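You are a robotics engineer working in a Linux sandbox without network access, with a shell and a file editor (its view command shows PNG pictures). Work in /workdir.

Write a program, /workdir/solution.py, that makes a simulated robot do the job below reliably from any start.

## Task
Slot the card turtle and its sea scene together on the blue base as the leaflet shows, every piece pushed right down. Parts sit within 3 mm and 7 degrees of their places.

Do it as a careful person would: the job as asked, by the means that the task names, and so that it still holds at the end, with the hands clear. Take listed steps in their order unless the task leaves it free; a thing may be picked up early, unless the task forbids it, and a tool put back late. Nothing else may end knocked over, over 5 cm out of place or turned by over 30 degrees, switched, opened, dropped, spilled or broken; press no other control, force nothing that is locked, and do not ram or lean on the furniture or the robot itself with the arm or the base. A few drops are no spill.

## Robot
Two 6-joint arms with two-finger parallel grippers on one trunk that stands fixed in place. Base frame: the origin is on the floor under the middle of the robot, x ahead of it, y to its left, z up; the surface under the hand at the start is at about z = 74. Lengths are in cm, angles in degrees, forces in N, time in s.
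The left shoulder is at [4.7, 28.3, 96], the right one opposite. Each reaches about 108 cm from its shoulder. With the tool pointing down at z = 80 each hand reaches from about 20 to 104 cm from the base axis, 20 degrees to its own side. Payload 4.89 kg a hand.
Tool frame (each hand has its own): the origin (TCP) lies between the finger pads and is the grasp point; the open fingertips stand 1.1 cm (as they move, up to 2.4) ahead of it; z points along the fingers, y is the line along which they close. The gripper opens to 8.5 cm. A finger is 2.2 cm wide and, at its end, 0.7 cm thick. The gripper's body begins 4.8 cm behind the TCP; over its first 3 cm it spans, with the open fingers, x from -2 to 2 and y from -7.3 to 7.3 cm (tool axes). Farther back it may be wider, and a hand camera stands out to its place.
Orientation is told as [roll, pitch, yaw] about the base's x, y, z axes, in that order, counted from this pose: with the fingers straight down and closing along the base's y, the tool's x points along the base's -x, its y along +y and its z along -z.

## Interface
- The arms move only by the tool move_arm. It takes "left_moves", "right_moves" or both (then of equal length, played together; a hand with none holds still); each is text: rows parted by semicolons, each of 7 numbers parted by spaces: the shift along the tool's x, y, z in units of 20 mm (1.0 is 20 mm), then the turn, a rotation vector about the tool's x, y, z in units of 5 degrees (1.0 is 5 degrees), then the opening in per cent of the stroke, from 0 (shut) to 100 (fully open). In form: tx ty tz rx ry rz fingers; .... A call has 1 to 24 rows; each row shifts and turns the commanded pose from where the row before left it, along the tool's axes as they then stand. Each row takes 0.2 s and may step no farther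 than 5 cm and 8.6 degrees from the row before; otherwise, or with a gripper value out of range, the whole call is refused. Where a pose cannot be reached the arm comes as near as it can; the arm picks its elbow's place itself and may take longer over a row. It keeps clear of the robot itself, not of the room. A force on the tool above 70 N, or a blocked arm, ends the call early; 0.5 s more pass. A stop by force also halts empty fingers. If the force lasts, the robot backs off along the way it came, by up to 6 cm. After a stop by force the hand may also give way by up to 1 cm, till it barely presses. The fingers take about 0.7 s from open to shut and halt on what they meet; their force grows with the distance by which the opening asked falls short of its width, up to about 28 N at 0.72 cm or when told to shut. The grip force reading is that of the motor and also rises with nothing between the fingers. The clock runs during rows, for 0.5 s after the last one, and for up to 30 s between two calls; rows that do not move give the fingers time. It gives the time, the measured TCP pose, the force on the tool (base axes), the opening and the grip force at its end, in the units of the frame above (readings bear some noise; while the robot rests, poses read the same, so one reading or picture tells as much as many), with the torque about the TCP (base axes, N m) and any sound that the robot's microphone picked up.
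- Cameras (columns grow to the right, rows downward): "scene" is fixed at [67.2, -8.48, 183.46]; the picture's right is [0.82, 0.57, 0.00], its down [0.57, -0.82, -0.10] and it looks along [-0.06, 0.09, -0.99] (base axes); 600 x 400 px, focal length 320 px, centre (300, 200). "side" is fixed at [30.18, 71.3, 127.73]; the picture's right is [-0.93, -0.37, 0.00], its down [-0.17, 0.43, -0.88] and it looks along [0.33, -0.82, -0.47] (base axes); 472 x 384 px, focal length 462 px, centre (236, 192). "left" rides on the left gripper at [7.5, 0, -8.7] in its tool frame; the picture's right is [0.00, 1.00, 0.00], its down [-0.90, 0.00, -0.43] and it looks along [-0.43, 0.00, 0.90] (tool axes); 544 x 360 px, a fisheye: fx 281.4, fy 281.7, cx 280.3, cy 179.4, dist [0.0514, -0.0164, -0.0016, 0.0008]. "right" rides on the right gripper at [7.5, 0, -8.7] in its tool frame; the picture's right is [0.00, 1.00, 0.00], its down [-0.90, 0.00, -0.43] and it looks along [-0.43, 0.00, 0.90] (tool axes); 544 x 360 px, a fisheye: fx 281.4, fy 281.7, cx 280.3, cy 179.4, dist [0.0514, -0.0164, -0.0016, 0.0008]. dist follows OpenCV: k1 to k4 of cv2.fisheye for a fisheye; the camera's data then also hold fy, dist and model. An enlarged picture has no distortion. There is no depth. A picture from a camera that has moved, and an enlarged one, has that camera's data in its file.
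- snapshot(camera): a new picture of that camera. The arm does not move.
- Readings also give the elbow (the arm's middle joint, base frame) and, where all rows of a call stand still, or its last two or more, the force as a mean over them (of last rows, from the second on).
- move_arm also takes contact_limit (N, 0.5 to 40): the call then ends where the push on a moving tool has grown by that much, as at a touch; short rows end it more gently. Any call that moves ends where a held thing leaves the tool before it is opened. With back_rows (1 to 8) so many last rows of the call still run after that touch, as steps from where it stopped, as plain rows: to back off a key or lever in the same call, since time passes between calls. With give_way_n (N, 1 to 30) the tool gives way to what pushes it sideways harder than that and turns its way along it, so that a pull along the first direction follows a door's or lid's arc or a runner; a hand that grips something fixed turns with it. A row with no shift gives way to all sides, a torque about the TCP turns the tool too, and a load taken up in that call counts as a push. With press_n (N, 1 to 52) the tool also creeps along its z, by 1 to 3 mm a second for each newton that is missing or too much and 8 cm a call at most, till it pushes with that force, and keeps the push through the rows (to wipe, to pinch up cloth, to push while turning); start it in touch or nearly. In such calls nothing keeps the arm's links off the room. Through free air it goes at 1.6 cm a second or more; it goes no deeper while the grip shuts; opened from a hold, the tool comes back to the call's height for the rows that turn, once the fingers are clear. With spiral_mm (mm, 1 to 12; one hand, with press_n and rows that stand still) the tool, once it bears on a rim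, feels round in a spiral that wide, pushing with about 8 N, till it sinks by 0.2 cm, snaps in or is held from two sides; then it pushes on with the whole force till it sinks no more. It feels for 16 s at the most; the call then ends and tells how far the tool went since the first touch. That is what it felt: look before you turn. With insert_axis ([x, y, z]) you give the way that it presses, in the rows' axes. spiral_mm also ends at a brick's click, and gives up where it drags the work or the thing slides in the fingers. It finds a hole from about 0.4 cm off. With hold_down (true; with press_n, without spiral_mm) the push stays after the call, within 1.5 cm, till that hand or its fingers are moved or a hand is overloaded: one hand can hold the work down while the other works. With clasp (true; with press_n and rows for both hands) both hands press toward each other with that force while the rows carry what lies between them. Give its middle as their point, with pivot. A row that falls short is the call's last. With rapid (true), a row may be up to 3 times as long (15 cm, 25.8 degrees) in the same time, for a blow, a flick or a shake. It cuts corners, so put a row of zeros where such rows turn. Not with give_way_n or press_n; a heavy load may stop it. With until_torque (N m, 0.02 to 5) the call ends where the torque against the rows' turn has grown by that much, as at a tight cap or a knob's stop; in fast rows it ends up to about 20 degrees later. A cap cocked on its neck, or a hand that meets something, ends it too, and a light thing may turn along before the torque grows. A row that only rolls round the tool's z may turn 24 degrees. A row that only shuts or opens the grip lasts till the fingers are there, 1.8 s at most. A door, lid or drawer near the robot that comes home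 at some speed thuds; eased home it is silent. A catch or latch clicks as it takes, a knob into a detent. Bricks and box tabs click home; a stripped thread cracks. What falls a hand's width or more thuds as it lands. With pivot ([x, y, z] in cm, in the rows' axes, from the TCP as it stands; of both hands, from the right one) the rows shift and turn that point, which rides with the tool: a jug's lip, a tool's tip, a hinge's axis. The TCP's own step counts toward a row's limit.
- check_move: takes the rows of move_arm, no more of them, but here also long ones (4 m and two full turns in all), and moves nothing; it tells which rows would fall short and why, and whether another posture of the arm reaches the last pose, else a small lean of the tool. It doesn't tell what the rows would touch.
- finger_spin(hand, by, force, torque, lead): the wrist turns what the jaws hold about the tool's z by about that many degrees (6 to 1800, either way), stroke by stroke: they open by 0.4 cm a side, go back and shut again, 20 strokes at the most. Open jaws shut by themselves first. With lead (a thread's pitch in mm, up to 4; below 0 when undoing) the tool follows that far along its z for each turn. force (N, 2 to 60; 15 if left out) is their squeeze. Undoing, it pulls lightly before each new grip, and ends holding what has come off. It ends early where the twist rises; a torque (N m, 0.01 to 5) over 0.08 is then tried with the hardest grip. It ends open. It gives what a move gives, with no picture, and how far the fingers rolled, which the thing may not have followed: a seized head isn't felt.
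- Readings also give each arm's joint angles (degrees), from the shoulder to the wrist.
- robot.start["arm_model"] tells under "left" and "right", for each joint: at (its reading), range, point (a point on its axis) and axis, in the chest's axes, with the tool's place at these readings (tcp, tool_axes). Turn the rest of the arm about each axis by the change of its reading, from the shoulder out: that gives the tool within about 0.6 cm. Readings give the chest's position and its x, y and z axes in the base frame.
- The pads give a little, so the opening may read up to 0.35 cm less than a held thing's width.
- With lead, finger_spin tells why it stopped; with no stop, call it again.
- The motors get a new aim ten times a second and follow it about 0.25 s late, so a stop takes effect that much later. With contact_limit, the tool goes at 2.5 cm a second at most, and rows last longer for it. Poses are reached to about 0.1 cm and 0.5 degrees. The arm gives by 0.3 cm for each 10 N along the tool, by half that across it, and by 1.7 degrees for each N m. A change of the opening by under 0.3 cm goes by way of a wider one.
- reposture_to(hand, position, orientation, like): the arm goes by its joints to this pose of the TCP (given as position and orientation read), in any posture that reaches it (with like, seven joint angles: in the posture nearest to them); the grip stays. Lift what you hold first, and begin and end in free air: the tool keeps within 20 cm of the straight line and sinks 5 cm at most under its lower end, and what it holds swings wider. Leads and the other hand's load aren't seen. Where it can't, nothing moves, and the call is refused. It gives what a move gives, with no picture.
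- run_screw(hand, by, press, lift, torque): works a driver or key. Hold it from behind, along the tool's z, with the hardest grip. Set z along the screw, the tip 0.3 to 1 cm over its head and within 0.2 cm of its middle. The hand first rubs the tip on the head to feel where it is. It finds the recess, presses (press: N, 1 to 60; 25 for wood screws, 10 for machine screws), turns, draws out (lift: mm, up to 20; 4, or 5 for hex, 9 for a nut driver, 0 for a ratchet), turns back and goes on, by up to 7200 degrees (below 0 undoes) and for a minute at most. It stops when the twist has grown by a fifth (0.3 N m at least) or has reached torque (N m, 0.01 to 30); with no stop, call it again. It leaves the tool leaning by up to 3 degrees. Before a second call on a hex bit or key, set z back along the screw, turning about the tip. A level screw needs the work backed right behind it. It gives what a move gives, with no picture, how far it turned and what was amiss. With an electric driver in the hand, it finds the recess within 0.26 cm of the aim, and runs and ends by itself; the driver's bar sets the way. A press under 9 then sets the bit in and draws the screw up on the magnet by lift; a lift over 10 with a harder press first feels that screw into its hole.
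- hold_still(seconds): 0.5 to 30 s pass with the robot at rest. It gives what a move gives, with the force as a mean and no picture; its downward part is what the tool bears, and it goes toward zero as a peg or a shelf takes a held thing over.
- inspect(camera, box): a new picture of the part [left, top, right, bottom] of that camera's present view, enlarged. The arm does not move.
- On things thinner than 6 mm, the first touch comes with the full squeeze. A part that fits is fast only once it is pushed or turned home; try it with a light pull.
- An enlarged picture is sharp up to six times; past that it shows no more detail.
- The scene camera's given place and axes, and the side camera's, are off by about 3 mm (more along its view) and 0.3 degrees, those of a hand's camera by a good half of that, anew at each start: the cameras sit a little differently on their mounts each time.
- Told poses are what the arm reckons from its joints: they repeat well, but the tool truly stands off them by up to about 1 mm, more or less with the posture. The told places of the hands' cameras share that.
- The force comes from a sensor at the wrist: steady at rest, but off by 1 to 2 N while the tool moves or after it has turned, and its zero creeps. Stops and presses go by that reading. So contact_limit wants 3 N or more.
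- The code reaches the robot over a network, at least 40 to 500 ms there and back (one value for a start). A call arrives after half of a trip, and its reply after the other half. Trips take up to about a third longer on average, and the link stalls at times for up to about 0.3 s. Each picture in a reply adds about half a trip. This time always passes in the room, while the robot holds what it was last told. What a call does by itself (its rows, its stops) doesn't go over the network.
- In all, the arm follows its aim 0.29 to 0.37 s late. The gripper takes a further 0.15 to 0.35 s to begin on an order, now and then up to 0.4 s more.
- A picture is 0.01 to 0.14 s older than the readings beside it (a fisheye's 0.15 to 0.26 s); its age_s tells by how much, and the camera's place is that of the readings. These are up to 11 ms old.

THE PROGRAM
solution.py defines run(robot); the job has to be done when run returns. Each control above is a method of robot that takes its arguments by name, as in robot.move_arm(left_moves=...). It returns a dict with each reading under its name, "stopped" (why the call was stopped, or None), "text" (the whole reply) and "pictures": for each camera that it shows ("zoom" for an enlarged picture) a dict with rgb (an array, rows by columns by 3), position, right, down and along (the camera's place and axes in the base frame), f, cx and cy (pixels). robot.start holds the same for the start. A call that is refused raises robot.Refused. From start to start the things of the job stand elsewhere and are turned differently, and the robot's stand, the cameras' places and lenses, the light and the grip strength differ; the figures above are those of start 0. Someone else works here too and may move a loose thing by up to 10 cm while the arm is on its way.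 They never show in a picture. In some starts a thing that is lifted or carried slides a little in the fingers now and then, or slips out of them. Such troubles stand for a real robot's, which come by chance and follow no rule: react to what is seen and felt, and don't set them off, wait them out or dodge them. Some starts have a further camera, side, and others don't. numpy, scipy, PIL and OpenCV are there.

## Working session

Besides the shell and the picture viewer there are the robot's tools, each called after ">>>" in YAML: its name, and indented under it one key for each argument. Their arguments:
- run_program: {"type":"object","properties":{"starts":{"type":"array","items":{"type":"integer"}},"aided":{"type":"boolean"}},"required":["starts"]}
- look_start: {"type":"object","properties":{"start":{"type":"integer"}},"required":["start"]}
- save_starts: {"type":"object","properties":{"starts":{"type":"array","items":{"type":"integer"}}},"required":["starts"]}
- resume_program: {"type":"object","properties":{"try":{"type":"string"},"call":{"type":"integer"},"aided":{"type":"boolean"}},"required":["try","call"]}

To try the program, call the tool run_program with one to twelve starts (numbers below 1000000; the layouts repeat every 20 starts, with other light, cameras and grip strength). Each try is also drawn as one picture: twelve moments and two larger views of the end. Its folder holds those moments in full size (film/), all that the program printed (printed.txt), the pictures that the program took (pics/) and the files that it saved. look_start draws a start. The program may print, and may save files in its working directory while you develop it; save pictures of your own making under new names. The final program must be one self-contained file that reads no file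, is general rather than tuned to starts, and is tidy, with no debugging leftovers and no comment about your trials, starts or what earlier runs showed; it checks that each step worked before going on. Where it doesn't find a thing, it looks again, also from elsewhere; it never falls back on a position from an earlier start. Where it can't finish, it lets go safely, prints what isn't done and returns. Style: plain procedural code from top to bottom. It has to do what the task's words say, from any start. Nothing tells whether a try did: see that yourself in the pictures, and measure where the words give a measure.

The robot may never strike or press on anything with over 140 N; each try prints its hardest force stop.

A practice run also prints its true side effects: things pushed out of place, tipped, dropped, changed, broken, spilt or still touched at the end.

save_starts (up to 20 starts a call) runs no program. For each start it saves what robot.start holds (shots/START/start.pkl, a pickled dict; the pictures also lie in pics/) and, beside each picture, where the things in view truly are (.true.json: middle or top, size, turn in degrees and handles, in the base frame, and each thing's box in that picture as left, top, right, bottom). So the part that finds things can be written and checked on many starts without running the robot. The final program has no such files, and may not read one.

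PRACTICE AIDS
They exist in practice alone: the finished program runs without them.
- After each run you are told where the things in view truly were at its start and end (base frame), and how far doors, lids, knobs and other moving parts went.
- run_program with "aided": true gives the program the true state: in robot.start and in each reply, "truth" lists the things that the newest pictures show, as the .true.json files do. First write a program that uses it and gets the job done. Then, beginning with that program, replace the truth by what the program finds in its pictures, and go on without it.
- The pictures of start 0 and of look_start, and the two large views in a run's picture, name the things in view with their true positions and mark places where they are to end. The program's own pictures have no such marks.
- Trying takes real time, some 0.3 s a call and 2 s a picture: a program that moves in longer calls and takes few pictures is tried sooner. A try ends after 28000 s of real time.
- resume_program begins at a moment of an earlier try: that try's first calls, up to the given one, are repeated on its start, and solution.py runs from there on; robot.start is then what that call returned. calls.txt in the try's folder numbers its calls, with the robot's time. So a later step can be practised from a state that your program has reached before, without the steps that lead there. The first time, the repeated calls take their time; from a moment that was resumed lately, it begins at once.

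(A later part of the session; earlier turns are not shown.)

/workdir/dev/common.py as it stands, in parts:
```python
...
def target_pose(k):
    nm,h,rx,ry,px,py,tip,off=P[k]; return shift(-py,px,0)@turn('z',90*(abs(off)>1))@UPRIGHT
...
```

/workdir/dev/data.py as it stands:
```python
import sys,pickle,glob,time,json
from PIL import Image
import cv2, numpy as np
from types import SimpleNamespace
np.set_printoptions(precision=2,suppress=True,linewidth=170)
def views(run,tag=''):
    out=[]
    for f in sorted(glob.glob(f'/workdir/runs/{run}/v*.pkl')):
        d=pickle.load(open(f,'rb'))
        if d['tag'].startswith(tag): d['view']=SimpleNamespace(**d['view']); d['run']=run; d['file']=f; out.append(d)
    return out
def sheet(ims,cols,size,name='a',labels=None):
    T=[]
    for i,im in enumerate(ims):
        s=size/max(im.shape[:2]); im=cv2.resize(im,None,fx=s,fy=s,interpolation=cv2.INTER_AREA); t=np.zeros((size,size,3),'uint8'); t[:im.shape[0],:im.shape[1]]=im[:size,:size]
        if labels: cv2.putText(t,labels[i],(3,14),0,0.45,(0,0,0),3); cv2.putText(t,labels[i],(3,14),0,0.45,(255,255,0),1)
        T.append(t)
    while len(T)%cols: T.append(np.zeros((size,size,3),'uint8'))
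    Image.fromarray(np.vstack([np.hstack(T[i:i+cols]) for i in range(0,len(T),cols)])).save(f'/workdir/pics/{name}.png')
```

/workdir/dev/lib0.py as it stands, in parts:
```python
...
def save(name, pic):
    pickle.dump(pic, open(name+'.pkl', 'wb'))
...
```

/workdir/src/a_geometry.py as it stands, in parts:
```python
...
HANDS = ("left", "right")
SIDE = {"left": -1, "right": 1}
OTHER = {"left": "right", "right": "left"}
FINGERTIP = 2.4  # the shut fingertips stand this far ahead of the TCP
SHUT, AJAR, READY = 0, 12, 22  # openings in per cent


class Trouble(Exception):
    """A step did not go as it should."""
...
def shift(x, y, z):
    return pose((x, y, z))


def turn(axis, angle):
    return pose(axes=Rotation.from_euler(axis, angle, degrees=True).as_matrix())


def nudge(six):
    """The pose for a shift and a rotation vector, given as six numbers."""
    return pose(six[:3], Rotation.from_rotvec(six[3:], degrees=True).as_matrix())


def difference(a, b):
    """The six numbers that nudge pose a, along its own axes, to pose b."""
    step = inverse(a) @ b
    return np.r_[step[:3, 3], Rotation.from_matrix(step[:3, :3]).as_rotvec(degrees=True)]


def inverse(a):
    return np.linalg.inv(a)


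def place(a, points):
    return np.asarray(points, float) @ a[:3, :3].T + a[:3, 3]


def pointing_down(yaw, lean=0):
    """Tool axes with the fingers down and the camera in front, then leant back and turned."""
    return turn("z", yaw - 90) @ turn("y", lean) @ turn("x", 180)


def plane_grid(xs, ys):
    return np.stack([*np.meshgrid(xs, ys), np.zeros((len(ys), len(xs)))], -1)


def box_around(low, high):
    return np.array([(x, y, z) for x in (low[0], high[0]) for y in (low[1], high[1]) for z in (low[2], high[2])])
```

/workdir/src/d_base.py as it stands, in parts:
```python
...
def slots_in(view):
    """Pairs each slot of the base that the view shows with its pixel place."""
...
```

```bash
cd /workdir && cat > src/c_robot.py <<'E'


# ---------------------------------------------------------------- moving the arms

def told_pose(reading, hand):
    """The measured tool pose in the robot's frame."""
    axes = Rotation.from_euler("xyz", reading[hand + "_orientation"], degrees=True).as_matrix()
    return pose(reading[hand + "_position"], axes @ np.diag([-1.0, 1.0, -1.0]))


def tool(job, hand):
    return inverse(job.base[hand]) @ told_pose(job.reading, hand)


def aim(job, hand):
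    """The pose that the arm was last told to take."""
    return inverse(job.base[hand]) @ job.aim[hand]


def measure_arm(start, hand):
    model = start["arm_model"][hand]
    root, _, _, elbow, wrist, bend, roll = np.array(model["point"])
    across = np.array(model["axis"][1])
    links = [np.linalg.norm(np.cross(link, across)) for link in (elbow - root, wrist - elbow)]
    centre = bend + np.array(model["axis"][5]) * ((roll - bend) @ model["axis"][5])
    return SimpleNamespace(root=root + start["chest position"], length=sum(links), offset=abs((roll - root) @ across),
                           wrist=np.linalg.norm(centre - bend), hand=np.linalg.norm(model["tcp"] - centre))


def posture(job, hand, goal):
    """For a tool pose: the reach that the arm has to spare, the sine of the wrist's bend, and its roll."""
    arm, goal = job.arm[hand], job.base[hand] @ goal
    centre = place(goal, (0, 0, -arm.hand)) - arm.root
    bearing = np.arctan2(centre[1], centre[0]) - SIDE[hand] * np.arcsin(min(1, arm.offset / np.hypot(*centre[:2])))
    across = np.array([-np.sin(bearing), np.cos(bearing), 0])
    axis = np.cross(goal[:3, 2], across)
    bend = np.linalg.norm(axis)
    spare = arm.length - np.linalg.norm(np.cross(centre - arm.wrist * axis / bend, across))
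    return SimpleNamespace(spare=spare, bend=bend, roll=np.degrees(np.arctan2(axis @ goal[:3, 1], -axis @ goal[:3, 0])))


def in_reach(job, hand, *goals):
    postures = (posture(job, hand, goal) for goal in goals)
    return all(0.3 < arm.spare < 55 and arm.bend > 0.4 and abs(arm.roll) < 165 for arm in postures)


def sweep(job, hand, start, end, step):
    """Evenly spaced poses after the start up to the end, turning the way that the wrist can roll."""
    twist = posture(job, hand, end).roll - posture(job, hand, start).roll
    swing = difference(start, end @ turn("z", -twist))
    angle = np.linalg.norm(swing[3:] + (0, 0, twist)) + 0.1 * abs(twist)
    count = int(max(1, np.ceil(np.linalg.norm(swing[:3]) / step), np.ceil(angle / 8)))
    return [start @ nudge(swing * i / count) @ turn("z", twist * i / count) for i in range(1, count + 1)]


def drive(job, hand, goals, opening=None, step=4.5, rest=0, **options):
    """Moves one hand through the goals, and returns why it stopped early, if it did."""
    if opening is not None:
        job.opening[hand] = opening
    path = [aim(job, hand)]
    for goal in goals:
        path += sweep(job, hand, path[-1], goal, step)
    path += path[-1:] * rest
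    steps = [difference(a, b) / [2, 2, 2, 5, 5, 5] for a, b in zip(path, path[1:])]
    rows = [" ".join("%.4f" % value for value in (*row, 100 * job.opening[hand] / STROKE)) for row in steps]
    for first in range(0, len(rows), 24):
        job.reading = job.robot.move_arm(**{hand + "_moves": ";".join(rows[first:first + 24])}, **options)
        if job.reading["stopped"]:
            break
    # Rows are relative, so keep the reckoned aim tied to the readings without copying their play.
    error = difference(path[-1], tool(job, hand))
    plain = not job.reading["stopped"] and "press_n" not in options and np.linalg.norm(error[:3]) < 0.25
    job.aim[hand] = job.base[hand] @ path[-1] @ nudge(error * (0.3 if plain else 1.0))
    return job.reading["stopped"]


def move(job, hand, *goals, **options):
    """A move through free air."""
    stopped = drive(job, hand, goals, **options)
    if stopped:
        raise Trouble("the %s hand %s" % (hand, stopped))
    if goals and np.linalg.norm(goals[-1][:3, 3] - tool(job, hand)[:3, 3]) > 1.5:
        raise Trouble("the %s hand did not get there" % hand)


# ---------------------------------------------------------------- cameras

def camera_pose(picture):
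    axes = Rotation.from_matrix(np.column_stack([picture["right"], picture["down"], picture["along"]]))
    return pose(picture["position"], axes.as_matrix())


def project(view, points):
    """Pixel places of points; the middle of the top left pixel is (0, 0)."""
    lens, to_camera = view.lens, np.float32(inverse(view.pose))
    x, y, z = np.moveaxis(np.asarray(points) @ to_camera[:3, :3].T + to_camera[:3, 3], -1, 0)
    scale = 1 / np.maximum(z, 1e-3)
    if lens.get("model") == "fisheye":
        radius = np.hypot(x, y) + 1e-9
        angle = np.arctan2(radius, z)
        scale = angle * np.polyval([*lens["dist"][::-1], 1], angle ** 2) / radius
    return np.stack([lens["cx"] + lens["f"] * x * scale, lens["cy"] + lens.get("fy", lens["f"]) * y * scale], -1) - 0.5


def sample(image, pixels, outside=0):
    """The image's values at the given pixel places, which may have any shape."""
    flat = np.asarray(pixels, np.float32).reshape(-1, 2)
    padded = np.pad(flat, ((0, -len(flat) % 1024), (0, 0))).reshape(-1, 1024, 2)
    values = cv2.remap(image, padded, None, cv2.INTER_LINEAR, borderValue=(outside,) * 4)
    return values.reshape(-1, *image.shape[2:])[:len(flat)].reshape(*np.shape(pixels)[:-1], *image.shape[2:])


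def viewpoint(job, hand, target, distance, yaw, lean, above=10):
    """The tool pose that shows the target at that distance, so many degrees above the picture's middle."""
    axes = pointing_down(yaw, lean)
    spot = place(job.mount[hand] @ turn("x", above), (0, 0, distance))
    return shift(*(np.asarray(target) - place(axes, spot))) @ axes


def photograph(job, hand, points):
    """An enlarged picture of the points from where the hand is."""
    lens = job.robot.start["pictures"][hand]
    size = np.array(lens["rgb"].shape[1::-1])
    pixels = project(SimpleNamespace(pose=tool(job, hand) @ job.mount[hand], lens=lens), points)
    low, high = pixels.min(0), pixels.max(0)
    half = np.clip((high - low).max() / 2, 45, size.min() / 2)
    middle = np.clip((low + high) / 2, half, size - half)
    box = [int(value) for value in (*(middle - half), *(middle + half))]
    picture = job.robot.inspect(camera=hand, box=box)["pictures"]["zoom"]
    told = camera_pose(picture)
    return SimpleNamespace(rgb=picture["rgb"], lens=picture, told=told,
                           pose=inverse(job.base[hand]) @ told @ job.mount_error[hand])
E
python - <<'E'
import re
s=open('/workdir/src/a_geometry.py').read()
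s=s.replace('''FINGERTIP = 2.4  # the shut fingertips stand this far ahead of the TCP
SHUT, AJAR, READY = 0, 12, 22  # openings in per cent
''','''STROKE = 8.5
SHUT, AJAR, READY = 0.0, 1.0, 1.9  # openings of the fingers
''')
open('/workdir/src/a_geometry.py','w').write(s)
E
cat > dev/e5.py <<'E'

import pickle
def run(robot):
    np.set_printoptions(precision=2, suppress=True, linewidth=170)
    st = robot.start
    job = SimpleNamespace(robot=robot, reading=st, base=dict.fromkeys(HANDS, shift(60, 0, 76.3) @ turn('z', -90)), aim={h: told_pose(st, h) for h in HANDS}, opening=dict.fromkeys(HANDS, STROKE),
        mount={h: inverse(told_pose(st, h)) @ camera_pose(st['pictures'][h]) for h in HANDS}, mount_error=dict.fromkeys(HANDS, np.eye(4)), arm={h: measure_arm(st, h) for h in HANDS})
    print(job.arm); n = [0]
    def go(h, g, **k):
        s = drive(job, h, [g], rest=2, **k); print(h, g[:3, 3], difference(g, tool(job, h)), s, vars(posture(job, h, g)), job.reading[h+'_joint angles'], job.reading[h+'_wrist_force'])
    def shot(tag):
        T = tool(job, 'left'); v = photograph(job, 'right', place(T, box_around((-9, -9, -22), (9, 9, 3))))
        pickle.dump(dict(tag=tag, view=vars(v), tool=T, opening=job.reading['left_opening']), open('v%03d.pkl' % n[0], 'wb')); n[0] += 1
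    go('left', shift(-18, 0, 22) @ pointing_down(0))
    go('right', viewpoint(job, 'right', (-18, 0, 28), 38, 90, 52, -12))
    for yaw in (-90, 0):
        for op in (0, 4, 8.5):
            go('left', shift(-18, 0, 22) @ pointing_down(yaw), opening=op); move(job, 'left', rest=4); shot('%d %s' % (yaw, op))
    # handover trial: card at 45 degrees, A on the tab from its face, B from the top
    for tilt, z in ((45, 16), (45, 12)):
        card = shift(-15, 0, z) @ turn('y', -tilt) @ turn('z', -90)
        A = card @ shift(0, -1.25, 2.2) @ turn('z', 180) @ pointing_down(0)
        B = card @ shift(0, 0.7 + 2.4, 0) @ inverse(UPRIGHT) @ pointing_down(90)
        go('right', B @ shift(0, 0, -12), opening=2.5); go('left', A, opening=1.8)
        for back in (6, 3, 1.5, 0, -0.6): go('right', B @ shift(0, 0, -back))
        robot.snapshot(camera='left'); robot.snapshot(camera='right'); robot.snapshot(camera='scene')
        go('right', B @ shift(0, 0, -12))
    print(job.reading['text'])
E
cat src/[a-e]*.py dev/e5.py > solution.py; python -c "import ast;ast.parse(open('/workdir/solution.py').read())"
```

```text
(no output)
```

>>> run_program:
  starts: [0]

```text
start 0: the program ran to its end; ended at 72 s after 42 calls; force stops 0; side effects: none; picture: runs/012_start0/film.png
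truly, at the start (base frame, cm): long shell rib middle [75.6, 24.9, 79.2], turned -90.0 degrees; short shell rib middle [64.0, 24.7, 78.9], turned -90.0 degrees; short shell rib middle [64.0, -40.7, 78.9], turned -90.0 degrees; large shell arch middle [69.8, 24.7, 78.7], turned -90.0 degrees; medium shell arch middle [58.2, 25.3, 78.5], turned -90.0 degrees; medium shell arch middle [58.2, -40.3, 78.5], turned -90.0 degrees; small shell arch middle [52.4, 24.3, 78.0], turned -90.0 degrees; small shell arch middle [52.4, -39.9, 78.0], turned -90.0 degrees; turtle head middle [69.8, 13.7, 78.9], turned -90.0 degrees; turtle tail middle [52.4, -31.3, 77.4], turned -90.0 degrees; large flipper middle [58.2, 14.0, 77.6], turned -90.0 degrees; large flipper middle [69.8, -33.5, 77.6], turned -90.0 degrees; small flipper middle [52.4, 15.3, 77.2], turned -90.0 degrees; small flipper middle [58.2, -30.0, 77.2], turned -90.0 degrees; seaweed frond middle [75.6, 11.7, 80.7], turned -90.0 degrees; seaweed frond middle [75.6, -30.3, 80.7], turned -90.0 degrees
truly, at the end (base frame, cm): long shell rib middle [75.6, 24.9, 79.2], turned -90.0 degrees; short shell rib middle [64.0, 24.7, 78.9], turned -90.0 degrees; short shell rib middle [64.0, -40.7, 78.9], turned -90.0 degrees; large shell arch middle [69.8, 24.7, 78.7], turned -90.0 degrees; medium shell arch middle [58.2, 25.3, 78.5], turned -90.0 degrees; medium shell arch middle [58.2, -40.3, 78.5], turned -90.0 degrees; small shell arch middle [52.4, 24.3, 78.0], turned -90.0 degrees; small shell arch middle [52.4, -39.9, 78.0], turned -90.0 degrees; turtle head middle [69.8, 13.7, 78.9], turned -90.0 degrees; turtle tail middle [52.4, -31.3, 77.4], turned -90.0 degrees; large flipper middle [58.2, 14.0, 77.6], turned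 -90.0 degrees; large flipper middle [69.8, -33.5, 77.6], turned -90.0 degrees; small flipper middle [52.4, 15.3, 77.2], turned -90.0 degrees; small flipper middle [58.2, -30.0, 77.2], turned -90.0 degrees; seaweed frond middle [75.6, 11.7, 80.7], turned -90.0 degrees; seaweed frond middle [75.6, -30.3, 80.7], turned -90.0 degrees
 np.float64(37.36705001005229), 'bend': np.float64(0.7114643949600657), 'roll': np.float64(-81.00878594326534)} [-6.3, 21.7, 0.0, 114.5, 130.0, 45.3, 81.0] [2.2, -3.2, 0.8]
right [-8.57  0.   18.43] [-0.01 -0.02 -0.    0.2   0.07 -0.07] None {'spare': np.float64(27.589019823320676), 'bend': np.float64(0.7458108391063675), 'roll': np.float64(26.721924910944416)} [19.6, 30.5, 0.0, 97.1, 145.9, 48.4, 26.6] [-2.5, -3.5, 0.6]
right [-10.69   0.    16.31] [ 0.04  0.06 -0.    0.2   0.07 -0.07] None {'spare': np.float64(26.86149524027762), 'bend': np.float64(0.7527513755538863), 'roll': np.float64(29.01040245040563)} [21.5, 33.8, 0.0, 95.7, 149.4, 49.0, 29.0] [-2.4, -3.7, 0.3]
right [-11.75   0.    15.25] [-0.04 -0.01 -0.01 -0.2   0.28  0.14] None {'spare': np.float64(26.43288216902736), 'bend': np.float64(0.7562978952705417), 'roll': np.float64(30.11280687659934)} [22.2, 35.6, 0.0, 94.9, 151.1, 48.8, 30.1] [-2.2, -4.0, 0.7]
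right [-12.81   0.    14.19] [-0.02  0.06 -0.03 -0.2   0.28  0.14] None {'spare': np.float64(25.962760400055217), 'bend': np.float64(0.759882355693961), 'roll': np.float64(31.187711938234855)} [23.1, 37.3, 0.0, 93.9, 152.6, 49.1, 31.2] [-2.3, -3.6, -0.1]
right [-13.23   0.    13.77] [-0.01 -0.04  0.    0.2   0.07 -0.07] None {'spare': np.float64(25.763389916202385), 'bend': np.float64(0.7613247332614022), 'roll': np.float64(31.610054497934478)} [23.5, 38.0, 0.0, 93.6, 153.2, 49.7, 31.5] [-1.6, -3.6, 0.5]
right [-4.32  0.   22.68] [ 0.05 -0.05  0.02  0.   -0.21 -0.07] None {'spare': np.float64(28.49279016704267), 'bend': np.float64(0.7328396666165674), 'roll': np.float64(21.806288603363047)} [15.8, 24.1, 0.0, 99.1, 138.6, 47.3, 22.0] [-2.4, -3.2, 0.0]
t: 72.1
left_position: [60.0, 17.39, 89.0]
left_orientation: [-0.2, 45.1, 89.8]
left_wrist_force: [2.2, -3.5, 0.6]
left_mean force: [2.23, -3.27, 0.4]
left_moment: [0.41, 0.24, -0.19]
left_opening: 1.8
left_grip_force: 0.2
left_joint angles: [-6.4, 21.7, 0.0, 114.5, 130.0, 45.3, 81.0]
left_elbow: [21.7, 42.98, 135.49]
right_position: [59.95, 4.3, 98.93]
right_orientation: [45.0, -0.2, -0.1]
right_wrist_force: [-2.4, -3.2, 0.0]
right_mean force: [-2.8, -3.94, 0.0]
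right_moment: [0.29, -0.22, -0.29]
right_opening: 2.47
right_grip_force: 0.1
right_joint angles: [15.8, 24.1, 0.0, 99.1, 138.6, 47.3, 22.0]
right_elbow: [22.49, -36.6, 134.79]
right joints allow a turn about the tool's z of: [150.0, -190.0]
chest position: [0.01, 0.0, 96.01]
chest axes: [[1.0, 0.0, 0.0], [0.0, 1.0, 0.0], [0.0, 0.0, 1.0]]
```

```bash
cd /workdir && sed -e 's/np.float64//g' -e 's/\(\.[0-9][0-9]\)[0-9]*/\1/g' runs/012_start0/printed.txt | head -24 | cut -c1-200
cat > dev/t_hand.py <<'E'
exec(open('/workdir/dev/common.py').read())
ims=[]
for d in views('012_start0'):
    v=d['view']; T=d['tool']; wide=d['tag'].startswith('-90')
    a=np.arange(-11,11,0.05); z=np.arange(-20,4,0.05); A,Z=np.meshgrid(a,z)
    # plane through the tool axis that faces the observer
    pts=np.stack([0*A,A,Z] if wide else [A,0*A,Z],-1)
    im=sample(v.rgb,project(v,place(T,pts))); im=np.uint8(255*(im/255.)**0.5)
    for k in range(-10,11,2):
        for zz in range(-20,4,2): cv2.circle(im,(int((k+11)/0.05),int((zz+20)/0.05)),2,(255,0,0) if k and zz else (0,0,255),-1)
    ims.append(im); print(d['tag'],d['opening'],place(inverse(T),v.pose[:3,3]))
sheet(ims,3,480)
E
python dev/t_hand.py
```

```text
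{'left': namespace(root=array([ 6.01, 42.  , 96.01]), length=(81.69), offset=(13.40), wrist=(9.99), hand=(24.20)), 'right': namespace(root=array([  6.01, -42.  ,  96.01]), length=(81.69), offset=(13.4
left [-18.   0.  22.] [-0.   -0.02  0.01  0.   -0.    0.  ] None {'spare': (27.26), 'bend': (1.0), 'roll': (-10.85)} [10.9, 15.2, 0.0, 96.5, 111.7, 90.0, 10.9] [-0.5, 0.3, 0.1]
right [ 8.58 -0.07 28.76] [-0.02  0.07 -0.05  0.1   0.1  -0.  ] None {'spare': (31.55), 'bend': (0.61), 'roll': (-88.38)} [1.0, 12.4, 0.0, 104.5, 118.3, 38.2, -88.2] [-6.9, -3.5, -3.8]
left [-18.   0.  22.] [-0.01  0.   -0.02  0.1  -0.   -0.2 ] None {'spare': (27.26), 'bend': (0.99), 'roll': (79.14)} [10.8, 15.2, 0.0, 96.4, 111.5, 89.9, -78.9] [-1.8, 3.4, -0.3]
left [-18.   0.  22.] [-0.01  0.   -0.02  0.1  -0.1  -0.2 ] None {'spare': (27.26), 'bend': (0.99), 'roll': (79.14)} [10.8, 15.2, 0.0, 96.4, 111.5, 89.9, -78.9] [-1.8, 3.4, -0.3]
left [-18.   0.  22.] [ 0.03  0.05  0.02 -0.1   0.2   0.  ] None {'spare': (27.26), 'bend': (0.99), 'roll': (79.14)} [10.9, 15.2, 0.0, 96.5, 111.9, 90.2, -79.1] [-2.0, 3.5, -0.2]
left [-18.   0.  22.] [-0.04  0.02  0.02 -0.2  -0.1   0.2 ] None {'spare': (27.26), 'bend': (1.0), 'roll': (-10.85)} [10.9, 15.2, 0.0, 96.5, 111.8, 90.2, 10.7] [-0.4, 0.1, 0.2]
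left [-18.   0.  22.] [-0.04  0.02  0.02 -0.2  -0.1   0.2 ] None {'spare': (27.26), 'bend': (1.0), 'roll': (-10.85)} [10.9, 15.2, 0.0, 96.5, 111.8, 90.2, 10.7] [-0.4, 0.1, 0.1]
left [-18.   0.  22.] [ 0.01 -0.03  0.01  0.2   0.3   0.2 ] None {'spare': (27.26), 'bend': (1.0), 'roll': (-10.85)} [10.8, 15.3, 0.0, 96.3, 111.4, 89.8, 10.6] [-0.2, 0.1, 0.1]
right [-4.32  0.   26.68] [-0.02 -0.02  0.05 -0.2   0.07 -0.07] None {'spare': (27.04), 'bend': (0.73), 'roll': (21.80)} [15.7, 21.5, 0.0, 96.1, 132.8, 46.9, 21.6] [-2.2, -3.6, -0.1]
left [-17.44  -0.    16.67] [ 0.02 -0.05 -0.01  0.13  0.1   0.07] None {'spare': (36.19), 'bend': (0.71), 'roll': (-81.00)} [-6.4, 17.8, 0.0, 112.4, 123.9, 45.3, 81.0] [2.2, -2.9, 0.7]
right [-8.57  0.   22.43] [-0.01 -0.01  0.01 -0.2   0.14 -0.14] None {'spare': (26.51), 'bend': (0.74), 'roll': (26.72)} [19.5, 27.4, 0.0, 95.2, 141.1, 48.0, 26.5] [-2.6, -3.7, 0.3]
right [-10.69   0.    20.31] [-0.01 -0.06 -0.   -0.2   0.14 -0.14] None {'spare': (25.97), 'bend': (0.75), 'roll': (29.01)} [21.3, 30.6, 0.0, 94.2, 144.8, 48.6, 28.8] [-2.2, -4.0, 0.8]
right [-11.75   0.    19.25] [-0.01 -0.01 -0.03 -0.2   0.14 -0.14] None {'spare': (25.63), 'bend': (0.75), 'roll': (30.11)} [22.2, 32.2, 0.0, 93.5, 146.4, 48.9, 29.9] [-2.2, -3.6, 0.0]
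right [-12.81   0.    18.19] [ 0.04  0.04  0.    0.2  -0.21  0.07] None {'spare': (25.25), 'bend': (0.75), 'roll': (31.18)} [23.3, 33.8, 0.0, 92.7, 148.2, 49.8, 31.5] [-2.1, -3.6, 0.2]
right [-13.23   0.    17.77] [ 0.02 -0.01 -0.03  0.2  -0.21  0.07] None {'spare': (25.09), 'bend': (0.76), 'roll': (31.61)} [23.6, 34.4, 0.0, 92.5, 148.8, 49.9, 31.8] [-2.2, -3.3, 0.3]
right [-4.32  0.   26.68] [-0.04  0.04 -0.    0.2  -0.    0.  ] None {'spare': (27.04), 'bend': (0.73), 'roll': (21.80)} [15.9, 21.4, 0.0, 95.9, 132.5, 47.3, 21.8] [-2.2, -3.2, -0.7]
right [-4.32  0.   22.68] [-0.03 -0.    0.02  0.2   0.07 -0.07] None {'spare': (28.49), 'bend': (0.73), 'roll': (21.80)} [15.8, 24.2, 0.0, 98.7, 138.0, 47.3, 21.7] [-1.9, -3.1, 0.1]
left [-17.44  -0.    12.67] [0.05 0.02 0.02 0.06 0.1  0.14] None {'spare': (37.36), 'bend': (0.71), 'roll': (-81.00)} [-6.3, 21.7, 0.0, 114.5, 130.0, 45.3, 81.0] [2.2, -3.2, 0.8]
right [-8.57  0.   18.43] [-0.01 -0.02 -0.    0.2   0.07 -0.07] None {'spare': (27.58), 'bend': (0.74), 'roll': (26.72)} [19.6, 30.5, 0.0, 97.1, 145.9, 48.4, 26.6] [-2.5, -3.5, 0.6]
right [-10.69   0.    16.31] [ 0.04  0.06 -0.    0.2   0.07 -0.07] None {'spare': (26.86), 'bend': (0.75), 'roll': (29.01)} [21.5, 33.8, 0.0, 95.7, 149.4, 49.0, 29.0] [-2.4, -3.7, 0.3]
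right [-11.75   0.    15.25] [-0.04 -0.01 -0.01 -0.2   0.28  0.14] None {'spare': (26.43), 'bend': (0.75), 'roll': (30.11)} [22.2, 35.6, 0.0, 94.9, 151.1, 48.8, 30.1] [-2.2, -4.0, 0.7]
right [-12.81   0.    14.19] [-0.02  0.06 -0.03 -0.2   0.28  0.14] None {'spare': (25.96), 'bend': (0.75), 'roll': (31.18)} [23.1, 37.3, 0.0, 93.9, 152.6, 49.1, 31.2] [-2.3, -3.6, -0.1]
right [-13.23   0.    13.77] [-0.01 -0.04  0.    0.2   0.07 -0.07] None {'spare': (25.76), 'bend': (0.76), 'roll': (31.61)} [23.5, 38.0, 0.0, 93.6, 153.2, 49.7, 31.5] [-1.6, -3.6, 0.5]
-90 0 0.0 [-38.14  -0.24  -6.15]
-90 4 4.01 [-38.14  -0.24  -6.15]
-90 8.5 8.52 [-38.15  -0.14  -6.39]
0 0 0.0 [ -0.   -38.14  -6.39]
0 4 4.01 [ -0.   -38.15  -6.39]
0 8.5 8.52 [ -0.01 -38.13  -6.12]
```

View /workdir/pics/a.png

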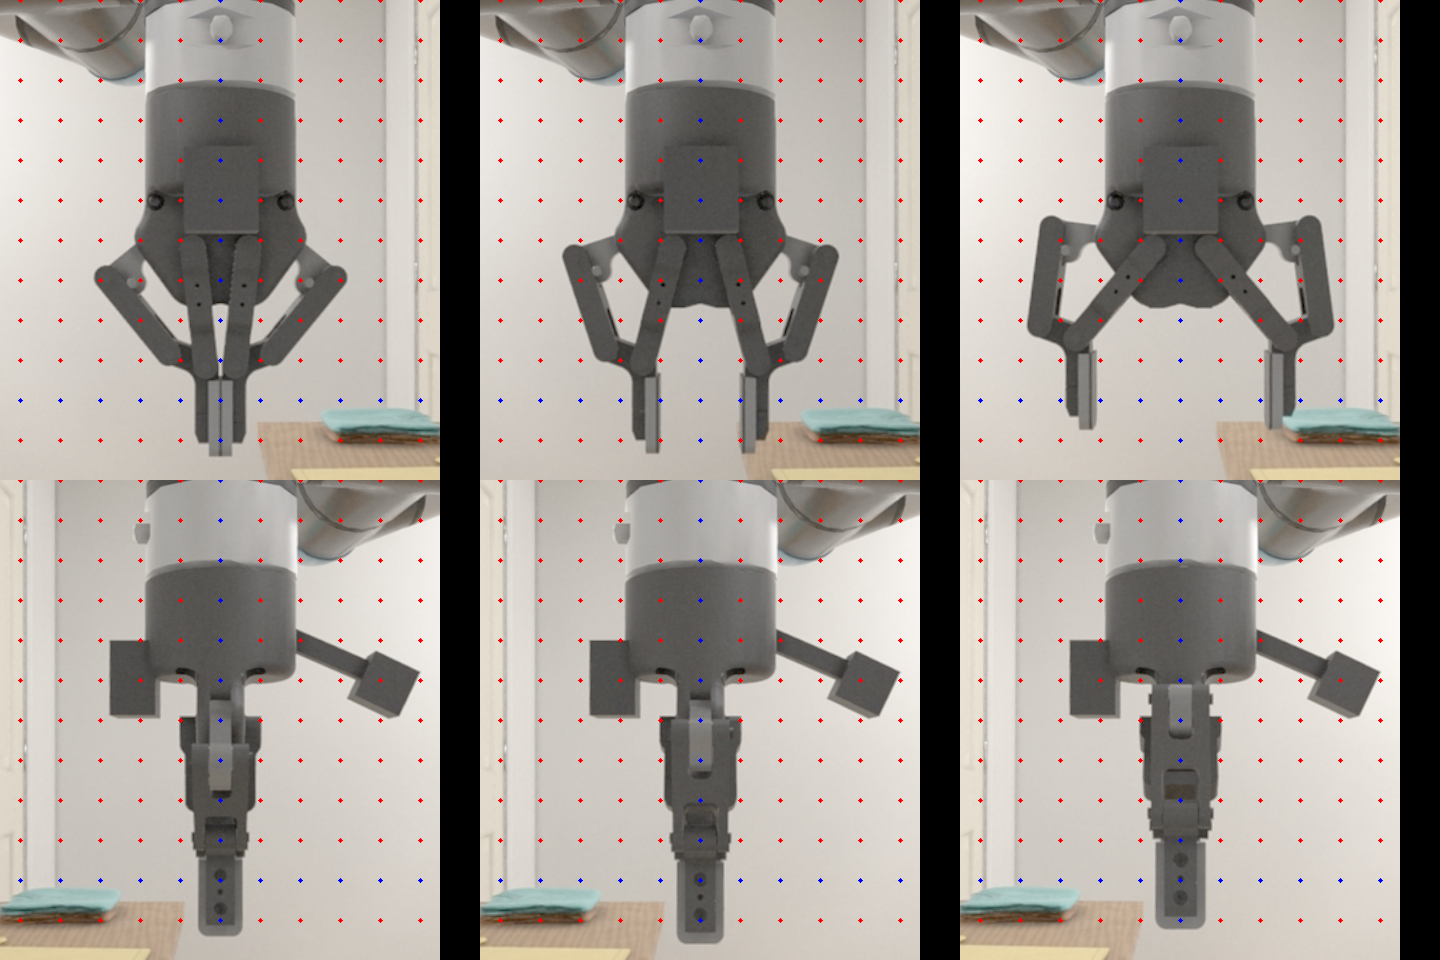

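```bash
cd /workdir && cat > dev/t_tray.py <<'E'
exec(open('/workdir/dev/common.py').read())
A=views('011_start7'); xs=np.arange(-48,48,0.07); ys=np.arange(22,-24,-0.07); rows=[]
S=[d for d in A if d['tag']=='survey']
for z in (0,):
  for pick in ((1,4),):
    g=plane_grid(xs,ys)+(0,0,z); im=np.zeros(g.shape,'uint8')
    for i,m in zip(pick,(xs<0,xs>=0)): im[:,m]=sample(S[i]['view'].rgb,project(S[i]['view'],g[:,m])); print(S[i]['view'].pose[:3,3])
    for x in range(-45,46,5):
        for y in range(-20,21,5): cv2.circle(im,(int((x+48)/0.07),int((22-y)/0.07)),2,(255,0,0),-1)
    rows.append(im)
Image.fromarray(np.vstack(rows)).save('pics/a.png')
E
python dev/t_tray.py
```

```text
[-27.91 -19.55  29.58]
[ 28.17 -19.81  29.81]
```

View /workdir/pics/a.png

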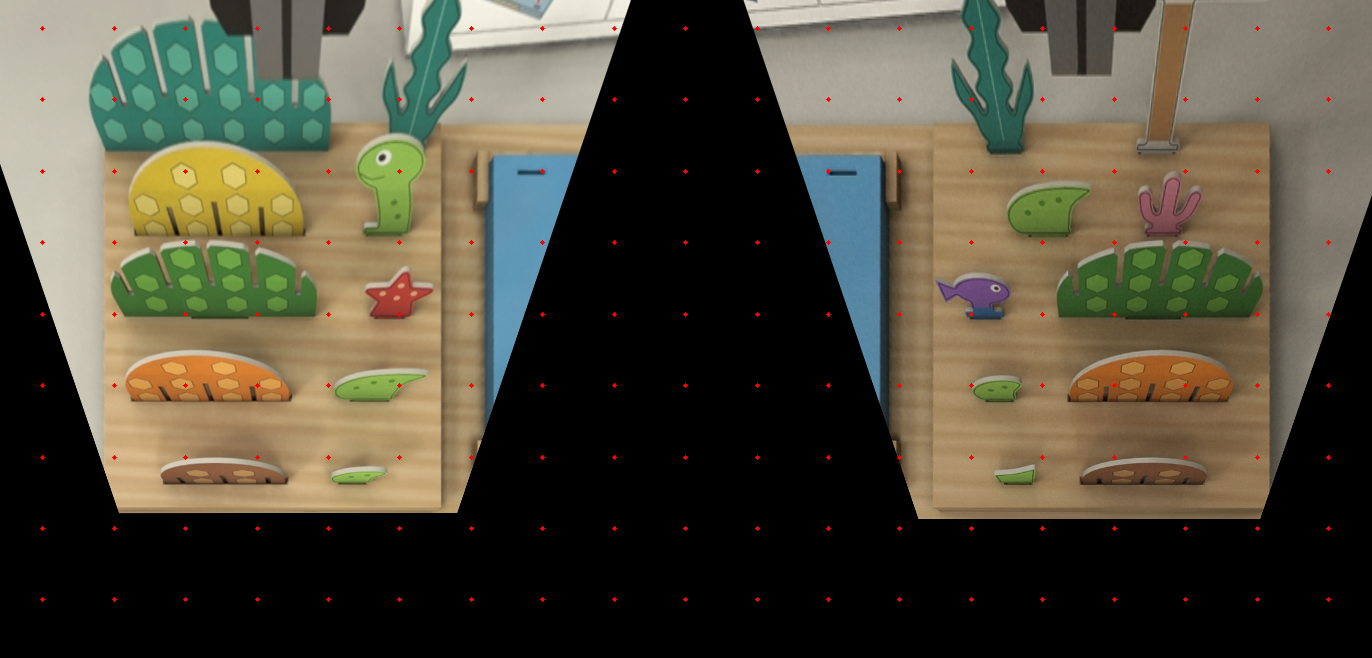

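```bash
cd /workdir && cat > dev/t_anchor.py <<'E'
exec(open('/workdir/dev/common.py').read())
for s in (5,6,7,8,10):
    out={h:[] for h in HANDS}
    for d in views(f'011_start{s}','obs'):
        v=d['view']; pr=slots_in(v); k=int(d['tag'].split()[1]); dist=np.linalg.norm(v.pose[:3,3]-target_pose(k)[:3,3])
        e=np.array([(p-project(v,w))*dist/v.lens['f'] for w,p in pr]).reshape(-1,2)
        out[d['hand']].append('%d:%d(%.2f %.2f)'%(k,len(e),*(np.median(e,0) if len(e) else (0,0))))
    for h in HANDS: print(s,h,' '.join(out[h]))
E
python dev/t_anchor.py; python dev/t_fit.py obs 7
```

```text
5 left 2:0(0.00 0.00) 5:2(-0.00 -0.01) 7:0(0.00 0.00) 9:2(-0.05 0.03) 11:1(0.01 -0.03) 12:2(-0.02 -0.01) 14:1(0.02 -0.00) 16:1(-0.01 -0.00) 18:1(0.00 -0.01)
5 right 0:3(0.02 -0.02) 1:3(0.19 0.03) 3:1(0.03 0.01) 4:0(0.00 0.00) 6:0(0.00 0.00) 8:2(0.02 0.01) 10:1(0.06 0.00) 13:2(-0.08 -0.01) 15:1(-0.02 -0.03) 17:1(-0.03 -0.04)
6 left 2:0(0.00 0.00) 5:1(0.00 -0.02) 7:0(0.00 0.00) 9:2(-0.07 -0.00) 12:2(0.06 -0.03) 14:1(0.01 -0.02) 16:1(0.03 -0.00) 18:2(-0.01 -0.00)
6 right 0:3(0.03 -0.01) 1:3(0.04 -0.03) 4:3(-0.03 -0.03) 6:0(0.00 0.00) 10:1(0.02 -0.02) 13:2(-0.03 -0.02) 15:1(-0.00 -0.02) 17:2(0.11 0.01)
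7 left 2:0(0.00 0.00) 5:2(-0.03 -0.04) 9:2(-0.04 -0.05) 11:1(0.02 -0.11) 12:2(-0.00 -0.09) 14:1(-0.04 -0.07) 16:1(-0.02 -0.05) 18:1(-0.04 -0.09) 19:1(-0.06 -0.06)
7 right 0:4(0.06 0.03) 1:1(-0.16 -0.08) 3:2(0.00 0.00) 10:1(0.11 0.04) 13:2(-0.06 -0.07) 15:1(0.02 -0.03)
8 left 2:0(0.00 0.00) 5:2(0.02 -0.04) 7:0(0.00 0.00) 9:2(-0.01 -0.02) 11:1(0.09 -0.09) 12:2(-0.02 -0.03) 14:1(-0.02 -0.07) 16:1(-0.03 -0.07) 18:1(0.06 -0.10) 19:1(0.03 -0.12)
8 right 0:4(0.09 0.05) 3:0(0.00 0.00) 4:1(-0.03 0.01) 6:0(0.00 0.00) 8:1(-0.00 0.02) 10:1(0.16 0.03) 13:2(-0.01 -0.04) 15:1(-0.00 -0.00) 17:1(0.10 0.01)
10 left 2:0(0.00 0.00) 5:1(0.01 -0.04) 7:0(0.00 0.00) 9:2(-0.08 0.06) 11:1(0.04 -0.01) 12:2(0.05 -0.02) 14:1(0.03 -0.01) 16:1(-0.06 0.01) 18:1(-0.00 0.01) 19:1(-0.01 0.03)
10 right 0:4(0.05 0.02) 1:3(0.02 -0.01) 3:2(-0.04 -0.01) 4:2(-0.01 0.01) 6:0(0.00 0.00) 8:2(0.01 0.04) 10:1(0.09 0.04) 13:2(-0.08 -0.01) 15:1(-0.01 0.03) 17:1(-0.05 0.01)
 0 long    0.12 -0.07  0.1 (0.65 0.34) |  0.03 -0.48 -0.1 (0.65 0.36) |  0.01 -0.02  0.0 (0.65 0.36) |  0.11  0.01  0.1 (0.64 0.35) |  0.05 -0.06  0.2 (0.65 0.34)
 1 short   0.06 -0.51  0.1 (0.68 0.32) |  0.01 -0.01  0.1 (0.68 0.36) |  0.01 -1.29  0.1 (0.68 0.37) |  0.02 -0.01  0.2 (0.68 0.33)
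 2 short  -0.05  0.01  0.1 (0.44 0.30) | -0.09 -0.00 -0.2 (0.43 0.29) |  0.12 -0.15  0.1 (0.41 0.23) |  0.11 -0.06  0.1 (0.40 0.30) | -0.00 -0.01  0.1 (0.41 0.29)
 3 large  -0.44 -0.45 -3.8 (0.80 0.65) |  0.07 -0.03  0.4 (0.81 0.67) |  0.17 -0.10  0.5 (0.80 0.65) |  0.01 -0.00  0.1 (0.79 0.67)
 4 medium -0.03  0.16  0.1 (0.77 0.61) | -0.68 -0.97 -7.0 (0.79 0.58) |  0.17  0.08  0.3 (0.80 0.62) |  0.08  0.05 -0.0 (0.80 0.63)
 5 medium -0.02  0.02  0.2 (0.77 0.63) |  0.10 -0.09  0.2 (0.78 0.60) |  0.24 -0.10  0.7 (0.78 0.57) |  0.16 -0.02  0.5 (0.79 0.61) | -0.12 -0.03 -0.1 (0.79 0.63)
 6 small   0.02 -0.13  0.4 (0.73 0.70) | -0.01 -0.05  0.4 (0.70 0.72) |  0.18  0.01  0.3 (0.73 0.68) |  0.05 -0.01  0.1 (0.73 0.68)
 7 small   0.03 -0.21  2.3 (0.71 0.70) |  0.07 -0.09  0.2 (0.70 0.68) |  0.16  0.02  0.5 (0.69 0.69) | -0.15 -0.02 -0.1 (0.72 0.71)
 8 head    0.05  0.08  0.1 (0.45 0.43) |  0.14  0.13  0.3 (0.33 0.36) |  0.11  0.05  0.7 (0.46 0.45)
 9 tail   -0.03  0.08 -0.4 (0.14 0.33) |  0.06  0.02  0.6 (0.10 0.29) |  0.14 -0.10  0.6 (0.12 0.27) |  0.07 -0.14  0.4 (0.18 0.24) |  0.07  0.14  0.0 (0.15 0.31)
10 lflip   0.05 -0.02  0.1 (0.31 0.37) |  0.03 -0.16  0.1 (0.31 0.39) |  0.05  0.10  0.2 (0.29 0.39) | -0.01  0.10 -0.1 (0.30 0.36) |  0.05  0.07  0.2 (0.29 0.37)
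11 sflip   0.02  0.13 -0.5 (0.18 0.30) |  0.23 -0.09 -0.3 (0.15 0.30) |  0.10 -0.08 -0.5 (0.17 0.22) |  0.10  0.03  0.0 (0.23 0.26)
12 lflip  -0.06  0.10 -0.0 (0.45 0.46) | -0.07 -0.05  0.2 (0.44 0.46) |  0.08 -0.11 -0.2 (0.42 0.41) | -0.01  0.03  0.1 (0.43 0.39) | -0.05  0.11  0.2 (0.43 0.40)
13 sflip   0.02 -0.00  0.3 (0.36 0.39) |  0.07 -0.01 -0.0 (0.36 0.39) |  0.00 -0.03 -0.1 (0.37 0.41) |  0.02  0.07  0.3 (0.35 0.37) |  0.07  0.04 -0.0 (0.37 0.38)
14 sign   -0.03 -1.81  0.1 (0.14 0.50) |  0.05 -0.19 -0.1 (0.14 0.47) |  0.06 -0.15 -0.1 (0.10 0.47) |  0.20 -0.21  0.3 (0.08 0.46) | -0.02 -0.14  0.0 (0.06 0.46)
15 weed    0.04  0.00  0.3 (0.47 0.40) | -0.03 -0.01  0.0 (0.47 0.40) | -0.01  0.00  0.2 (0.47 0.41) |  0.16  0.09  0.1 (0.47 0.41) | -1.14  0.22 -10.0 (0.46 0.38)
16 weed    0.04  0.14  0.2 (0.47 0.39) | -0.04  0.04 -0.2 (0.48 0.39) |  0.09 -0.04  0.2 (0.47 0.39) |  0.14 -0.02 -0.1 (0.48 0.37) |  0.04  0.15  0.1 (0.47 0.39)
17 star    0.04 -0.02  0.2 (0.37 0.36) |  0.01  0.00  0.1 (0.35 0.35) |  0.05 -1.11 -0.2 (0.51 0.44) |  0.08  0.09  0.1 (0.38 0.35)
18 coral  -0.10  0.09 -0.7 (0.21 0.27) |  0.02  0.14  0.0 (0.44 0.28) |  0.25 -0.15  0.3 (0.44 0.26) |  0.13 -0.04 -0.4 (0.42 0.27) |  0.08  0.07  0.3 (0.44 0.28)
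19 fish    0.10  0.03 -0.2 (0.05 0.24) |  0.04  0.03 -0.1 (0.10 0.24) | -0.06  0.07 -0.3 (0.07 0.29)
0.13442179594147072
```

```bash
cd /workdir && python dev/t_fit.py look 7 | sed 's/ ([^)]*)//g'; python dev/t_fit.py set 7| sed 's/ ([^)]*)//g'
```

```text
 0 long    0.08 -0.05 -0.0 |  0.04  0.01 -0.0 |  0.05 -0.01  0.0 |  0.09 -0.07  0.0 |  0.02 -0.02  0.0
 1 short   0.06 -0.07 -0.0 |  0.02  0.00 -0.1 |  0.05  0.03 -0.1 |  0.05 -0.05 -0.0 |  0.03  0.01 -0.1
 2 short   0.02  0.00  0.0 |  0.04 -0.03 -0.1 |  0.06  0.02  0.0 |  0.04  0.02 -0.1 |  0.03  0.01 -0.0
 3 large   0.05 -0.06 -0.0 |  0.03  0.05 -0.1 |  0.07  0.05 -0.0 |  0.08 -0.06 -0.0 |  0.04  0.01  0.0
 4 medium  0.04 -0.04  0.0 |  0.03  0.04 -0.0 |  0.05  0.04 -0.0 |  0.06 -0.08 -0.0 |  0.00 -0.01  0.0
 5 medium  0.01  0.01 -0.1 |  0.04  0.02  0.0 |  0.07  0.03 -0.0 |  0.04  0.06 -0.0 |  0.04  0.00 -0.0
 6 small   0.03 -0.02  0.1 |  0.05  0.02 -0.0 |  0.06  0.05 -0.0 |  0.04 -0.05 -0.1 | -0.00 -0.03 -0.1
 7 small   0.01  0.02 -0.1 |  0.03  0.03  0.1 |  0.04  0.01 -0.0 |  0.02  0.05 -0.0 |  0.04 -0.01 -0.1
 8 head    0.12 -0.04  0.2 |  0.09 -0.01  0.0 |  0.11  0.01 -0.1 |  0.10 -0.06  0.1 |  0.09 -0.04 -0.0
 9 tail    0.08 -0.03 -0.6 |  0.06 -0.02 -0.2 |  0.09 -0.02 -0.2 |  0.07  0.02 -0.3 |  0.08 -0.02 -0.3
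10 lflip   0.09 -0.07  0.0 |  0.06 -0.03 -0.1 |  0.06  0.02 -0.0 |  0.08 -0.06 -0.0 |  0.08 -0.04 -0.0
11 sflip   0.07 -0.03 -0.5 |  0.08 -0.02 -0.4 |  0.08  0.01 -0.4 |  0.09  0.05 -0.5 |  0.09 -0.04 -0.3
12 lflip  -0.01 -0.04  0.0 | -0.02 -0.02  0.1 | -0.00 -0.00  0.1 |  0.02  0.06  0.0 | -0.04 -0.02  0.0
13 sflip   0.02 -0.08 -0.6 |  0.06  0.02 -0.2 |  0.05 -0.02 -0.3 |  0.01 -0.04 -0.3 |  0.01 -0.01 -0.7
14 sign    0.06 -0.23 -0.1 |  0.03 -0.24  0.1 |  0.10 -0.18  0.0 |  0.09 -0.15 -0.0 |  0.05 -0.23  0.0
15 weed    0.05 -0.02 -0.8 |  0.00 -0.01 -0.8 |  0.08 -0.01 -0.1 |  0.09 -0.03 -0.9 |  0.03 -0.03 -0.9
16 weed    0.03 -0.03 -0.9 |  0.02  0.01 -0.6 |  0.06 -0.01 -0.8 |  0.08  0.08 -0.3 |  0.06  0.02 -0.8
17 star    0.11 -0.04 -0.0 |  0.05  0.01 -0.0 |  0.10  0.06 -0.1 |  0.09 -0.04 -0.3 |  0.09  0.00 -0.0
18 coral   0.08 -0.01 -0.1 |  0.05  0.01  0.1 |  0.06  0.03  0.1 |  0.07  0.08 -0.1 |  0.03  0.00 -0.1
19 fish    0.04 -0.00 -0.0 |  0.04 -0.00  0.1 |  0.05 -0.00  0.1 |  0.07  0.06  0.1 |  0.04  0.01  0.1
0.12747604846954347
 0 long    0.13 -0.07 -0.2 -0.0 |  0.04 -0.06 -0.2  0.0 |  0.06  0.02 -0.2  0.1 |  0.07  0.00 -0.2  0.0 |  0.05  0.00  0.3  0.0
 1 short   0.06 -0.08 -0.6  0.2 | -0.01 -0.12 -0.5  0.1 |  0.03 -0.05 -0.5  0.2 |  0.08 -0.06 -0.5  0.2
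 2 short   0.01 -0.04 -0.4 -0.1 | -0.03 -0.00  0.2 -0.0 | -0.12  0.06  1.7 -0.2 | -0.13  0.06  1.2 -0.6 | -0.06  0.01 -0.1 -0.2
 3 large  -0.16  2.86 -7.9 14.4 |  0.07 -0.06 -0.4  0.0 |  0.11 -0.01 -0.2  0.0 |  0.08 -0.09 -0.4  0.1
 4 medium  0.00 -0.03  0.7  0.2 |  0.50 -0.25 -0.5 -0.7 |  0.09 -0.00  0.2  0.2 |  0.11 -0.03  0.1  0.1
 5 medium  0.21 -0.21  2.2 -0.8 | -0.20 -0.46  4.2 -2.3 | -0.09 -0.08  0.2 -0.0 | -0.05 -0.07  0.2 -0.4 |  0.03 -0.07  0.5 -0.2
 6 small   0.22 -0.20 -2.9  9.9 |  0.01 -0.05 -0.9 -0.1 |  0.02  0.08 -0.8  4.7 |  0.26 -0.17 -2.8  8.4
 7 small   0.58 -0.44 -0.6 -4.0 | -0.00 -0.96 -1.8  0.3 | -0.02  0.25 -3.2  1.4 |  0.62 -0.23 -3.0 -3.6
 8 head    0.09 -0.01 -0.9  1.2 | -0.23 -0.06 -2.2 -3.1 |  0.13  0.06 -0.5  0.9
 9 tail    0.00  0.05 -1.4 -0.3 |  0.08  0.00 -1.1 -0.2 |  0.09 -0.10 -1.8 -0.6 |  0.03 -0.09 -1.9 -0.7 |  0.04  0.06 -1.6 -0.6
10 lflip   0.09 -0.03 -1.3 -0.2 |  0.04 -0.04 -1.3 -0.4 | -0.03  0.01 -1.1 -0.3 | -0.02  0.02 -1.1 -0.3 |  0.05  0.02 -1.0 -0.2
11 sflip   0.06  0.02 -1.6 -0.8 |  0.18 -0.12 -1.4 -0.6 | -0.00 -0.07 -1.5 -0.4 |  0.04  0.03 -1.5 -0.7
12 lflip   0.07  0.00 -1.0 -0.2 |  0.03 -0.02 -1.1 -0.2 |  0.11 -0.12 -0.7 -0.2 |  0.09 -0.08 -1.2 -0.4 | -0.02  0.00 -0.9 -0.2
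13 sflip  -0.02  0.01 -1.8 -1.1 | -0.00 -0.02 -1.7 -1.3 | -0.00 -0.07 -2.1 -1.3 | -0.10 -0.04 -2.1 -1.4 | -0.00 -0.00 -2.0 -1.3
14 sign   -0.04 -0.08 -0.5  0.2 | -0.04 -0.10 -1.6  0.1 |  0.01 -0.19  1.5  0.0 |  0.09 -0.19  0.8  0.0 |  0.28 -3.19 -2.7  5.2
15 weed    0.13 -0.01 -0.2  0.3 |  0.02 -0.03 -0.5  0.5 |  0.02 -0.02 -0.5  0.5 |  0.07  0.02 -0.3  0.3 | -2.07  1.16 -5.3 -7.2
16 weed    0.08  0.01 -0.4 -0.3 | -0.01  0.01 -0.5 -0.4 |  0.09 -0.08 -0.8 -0.4 |  0.09 -0.11 -0.5 -0.4 |  0.08  0.02 -0.2 -0.2
17 star    0.09 -0.03 -0.3  0.2 |  0.01 -0.06 -0.5  0.2 | -0.01 -0.05 -0.4  0.3 |  0.13  0.02 -0.3  0.2
18 coral   0.04 -0.02 -0.5 -0.3 |  0.13 -0.04 -0.2 -0.0 |  0.16 -0.12 -0.2 -0.0 |  0.05 -0.10 -0.5 -0.2 |  0.09  0.04 -0.3 -0.2
19 fish    0.11 -0.15 -1.6 -0.2 |  0.04 -0.17 -1.5  0.1 |  0.02  0.02 -1.3 -0.1
0.12813716791988758
```

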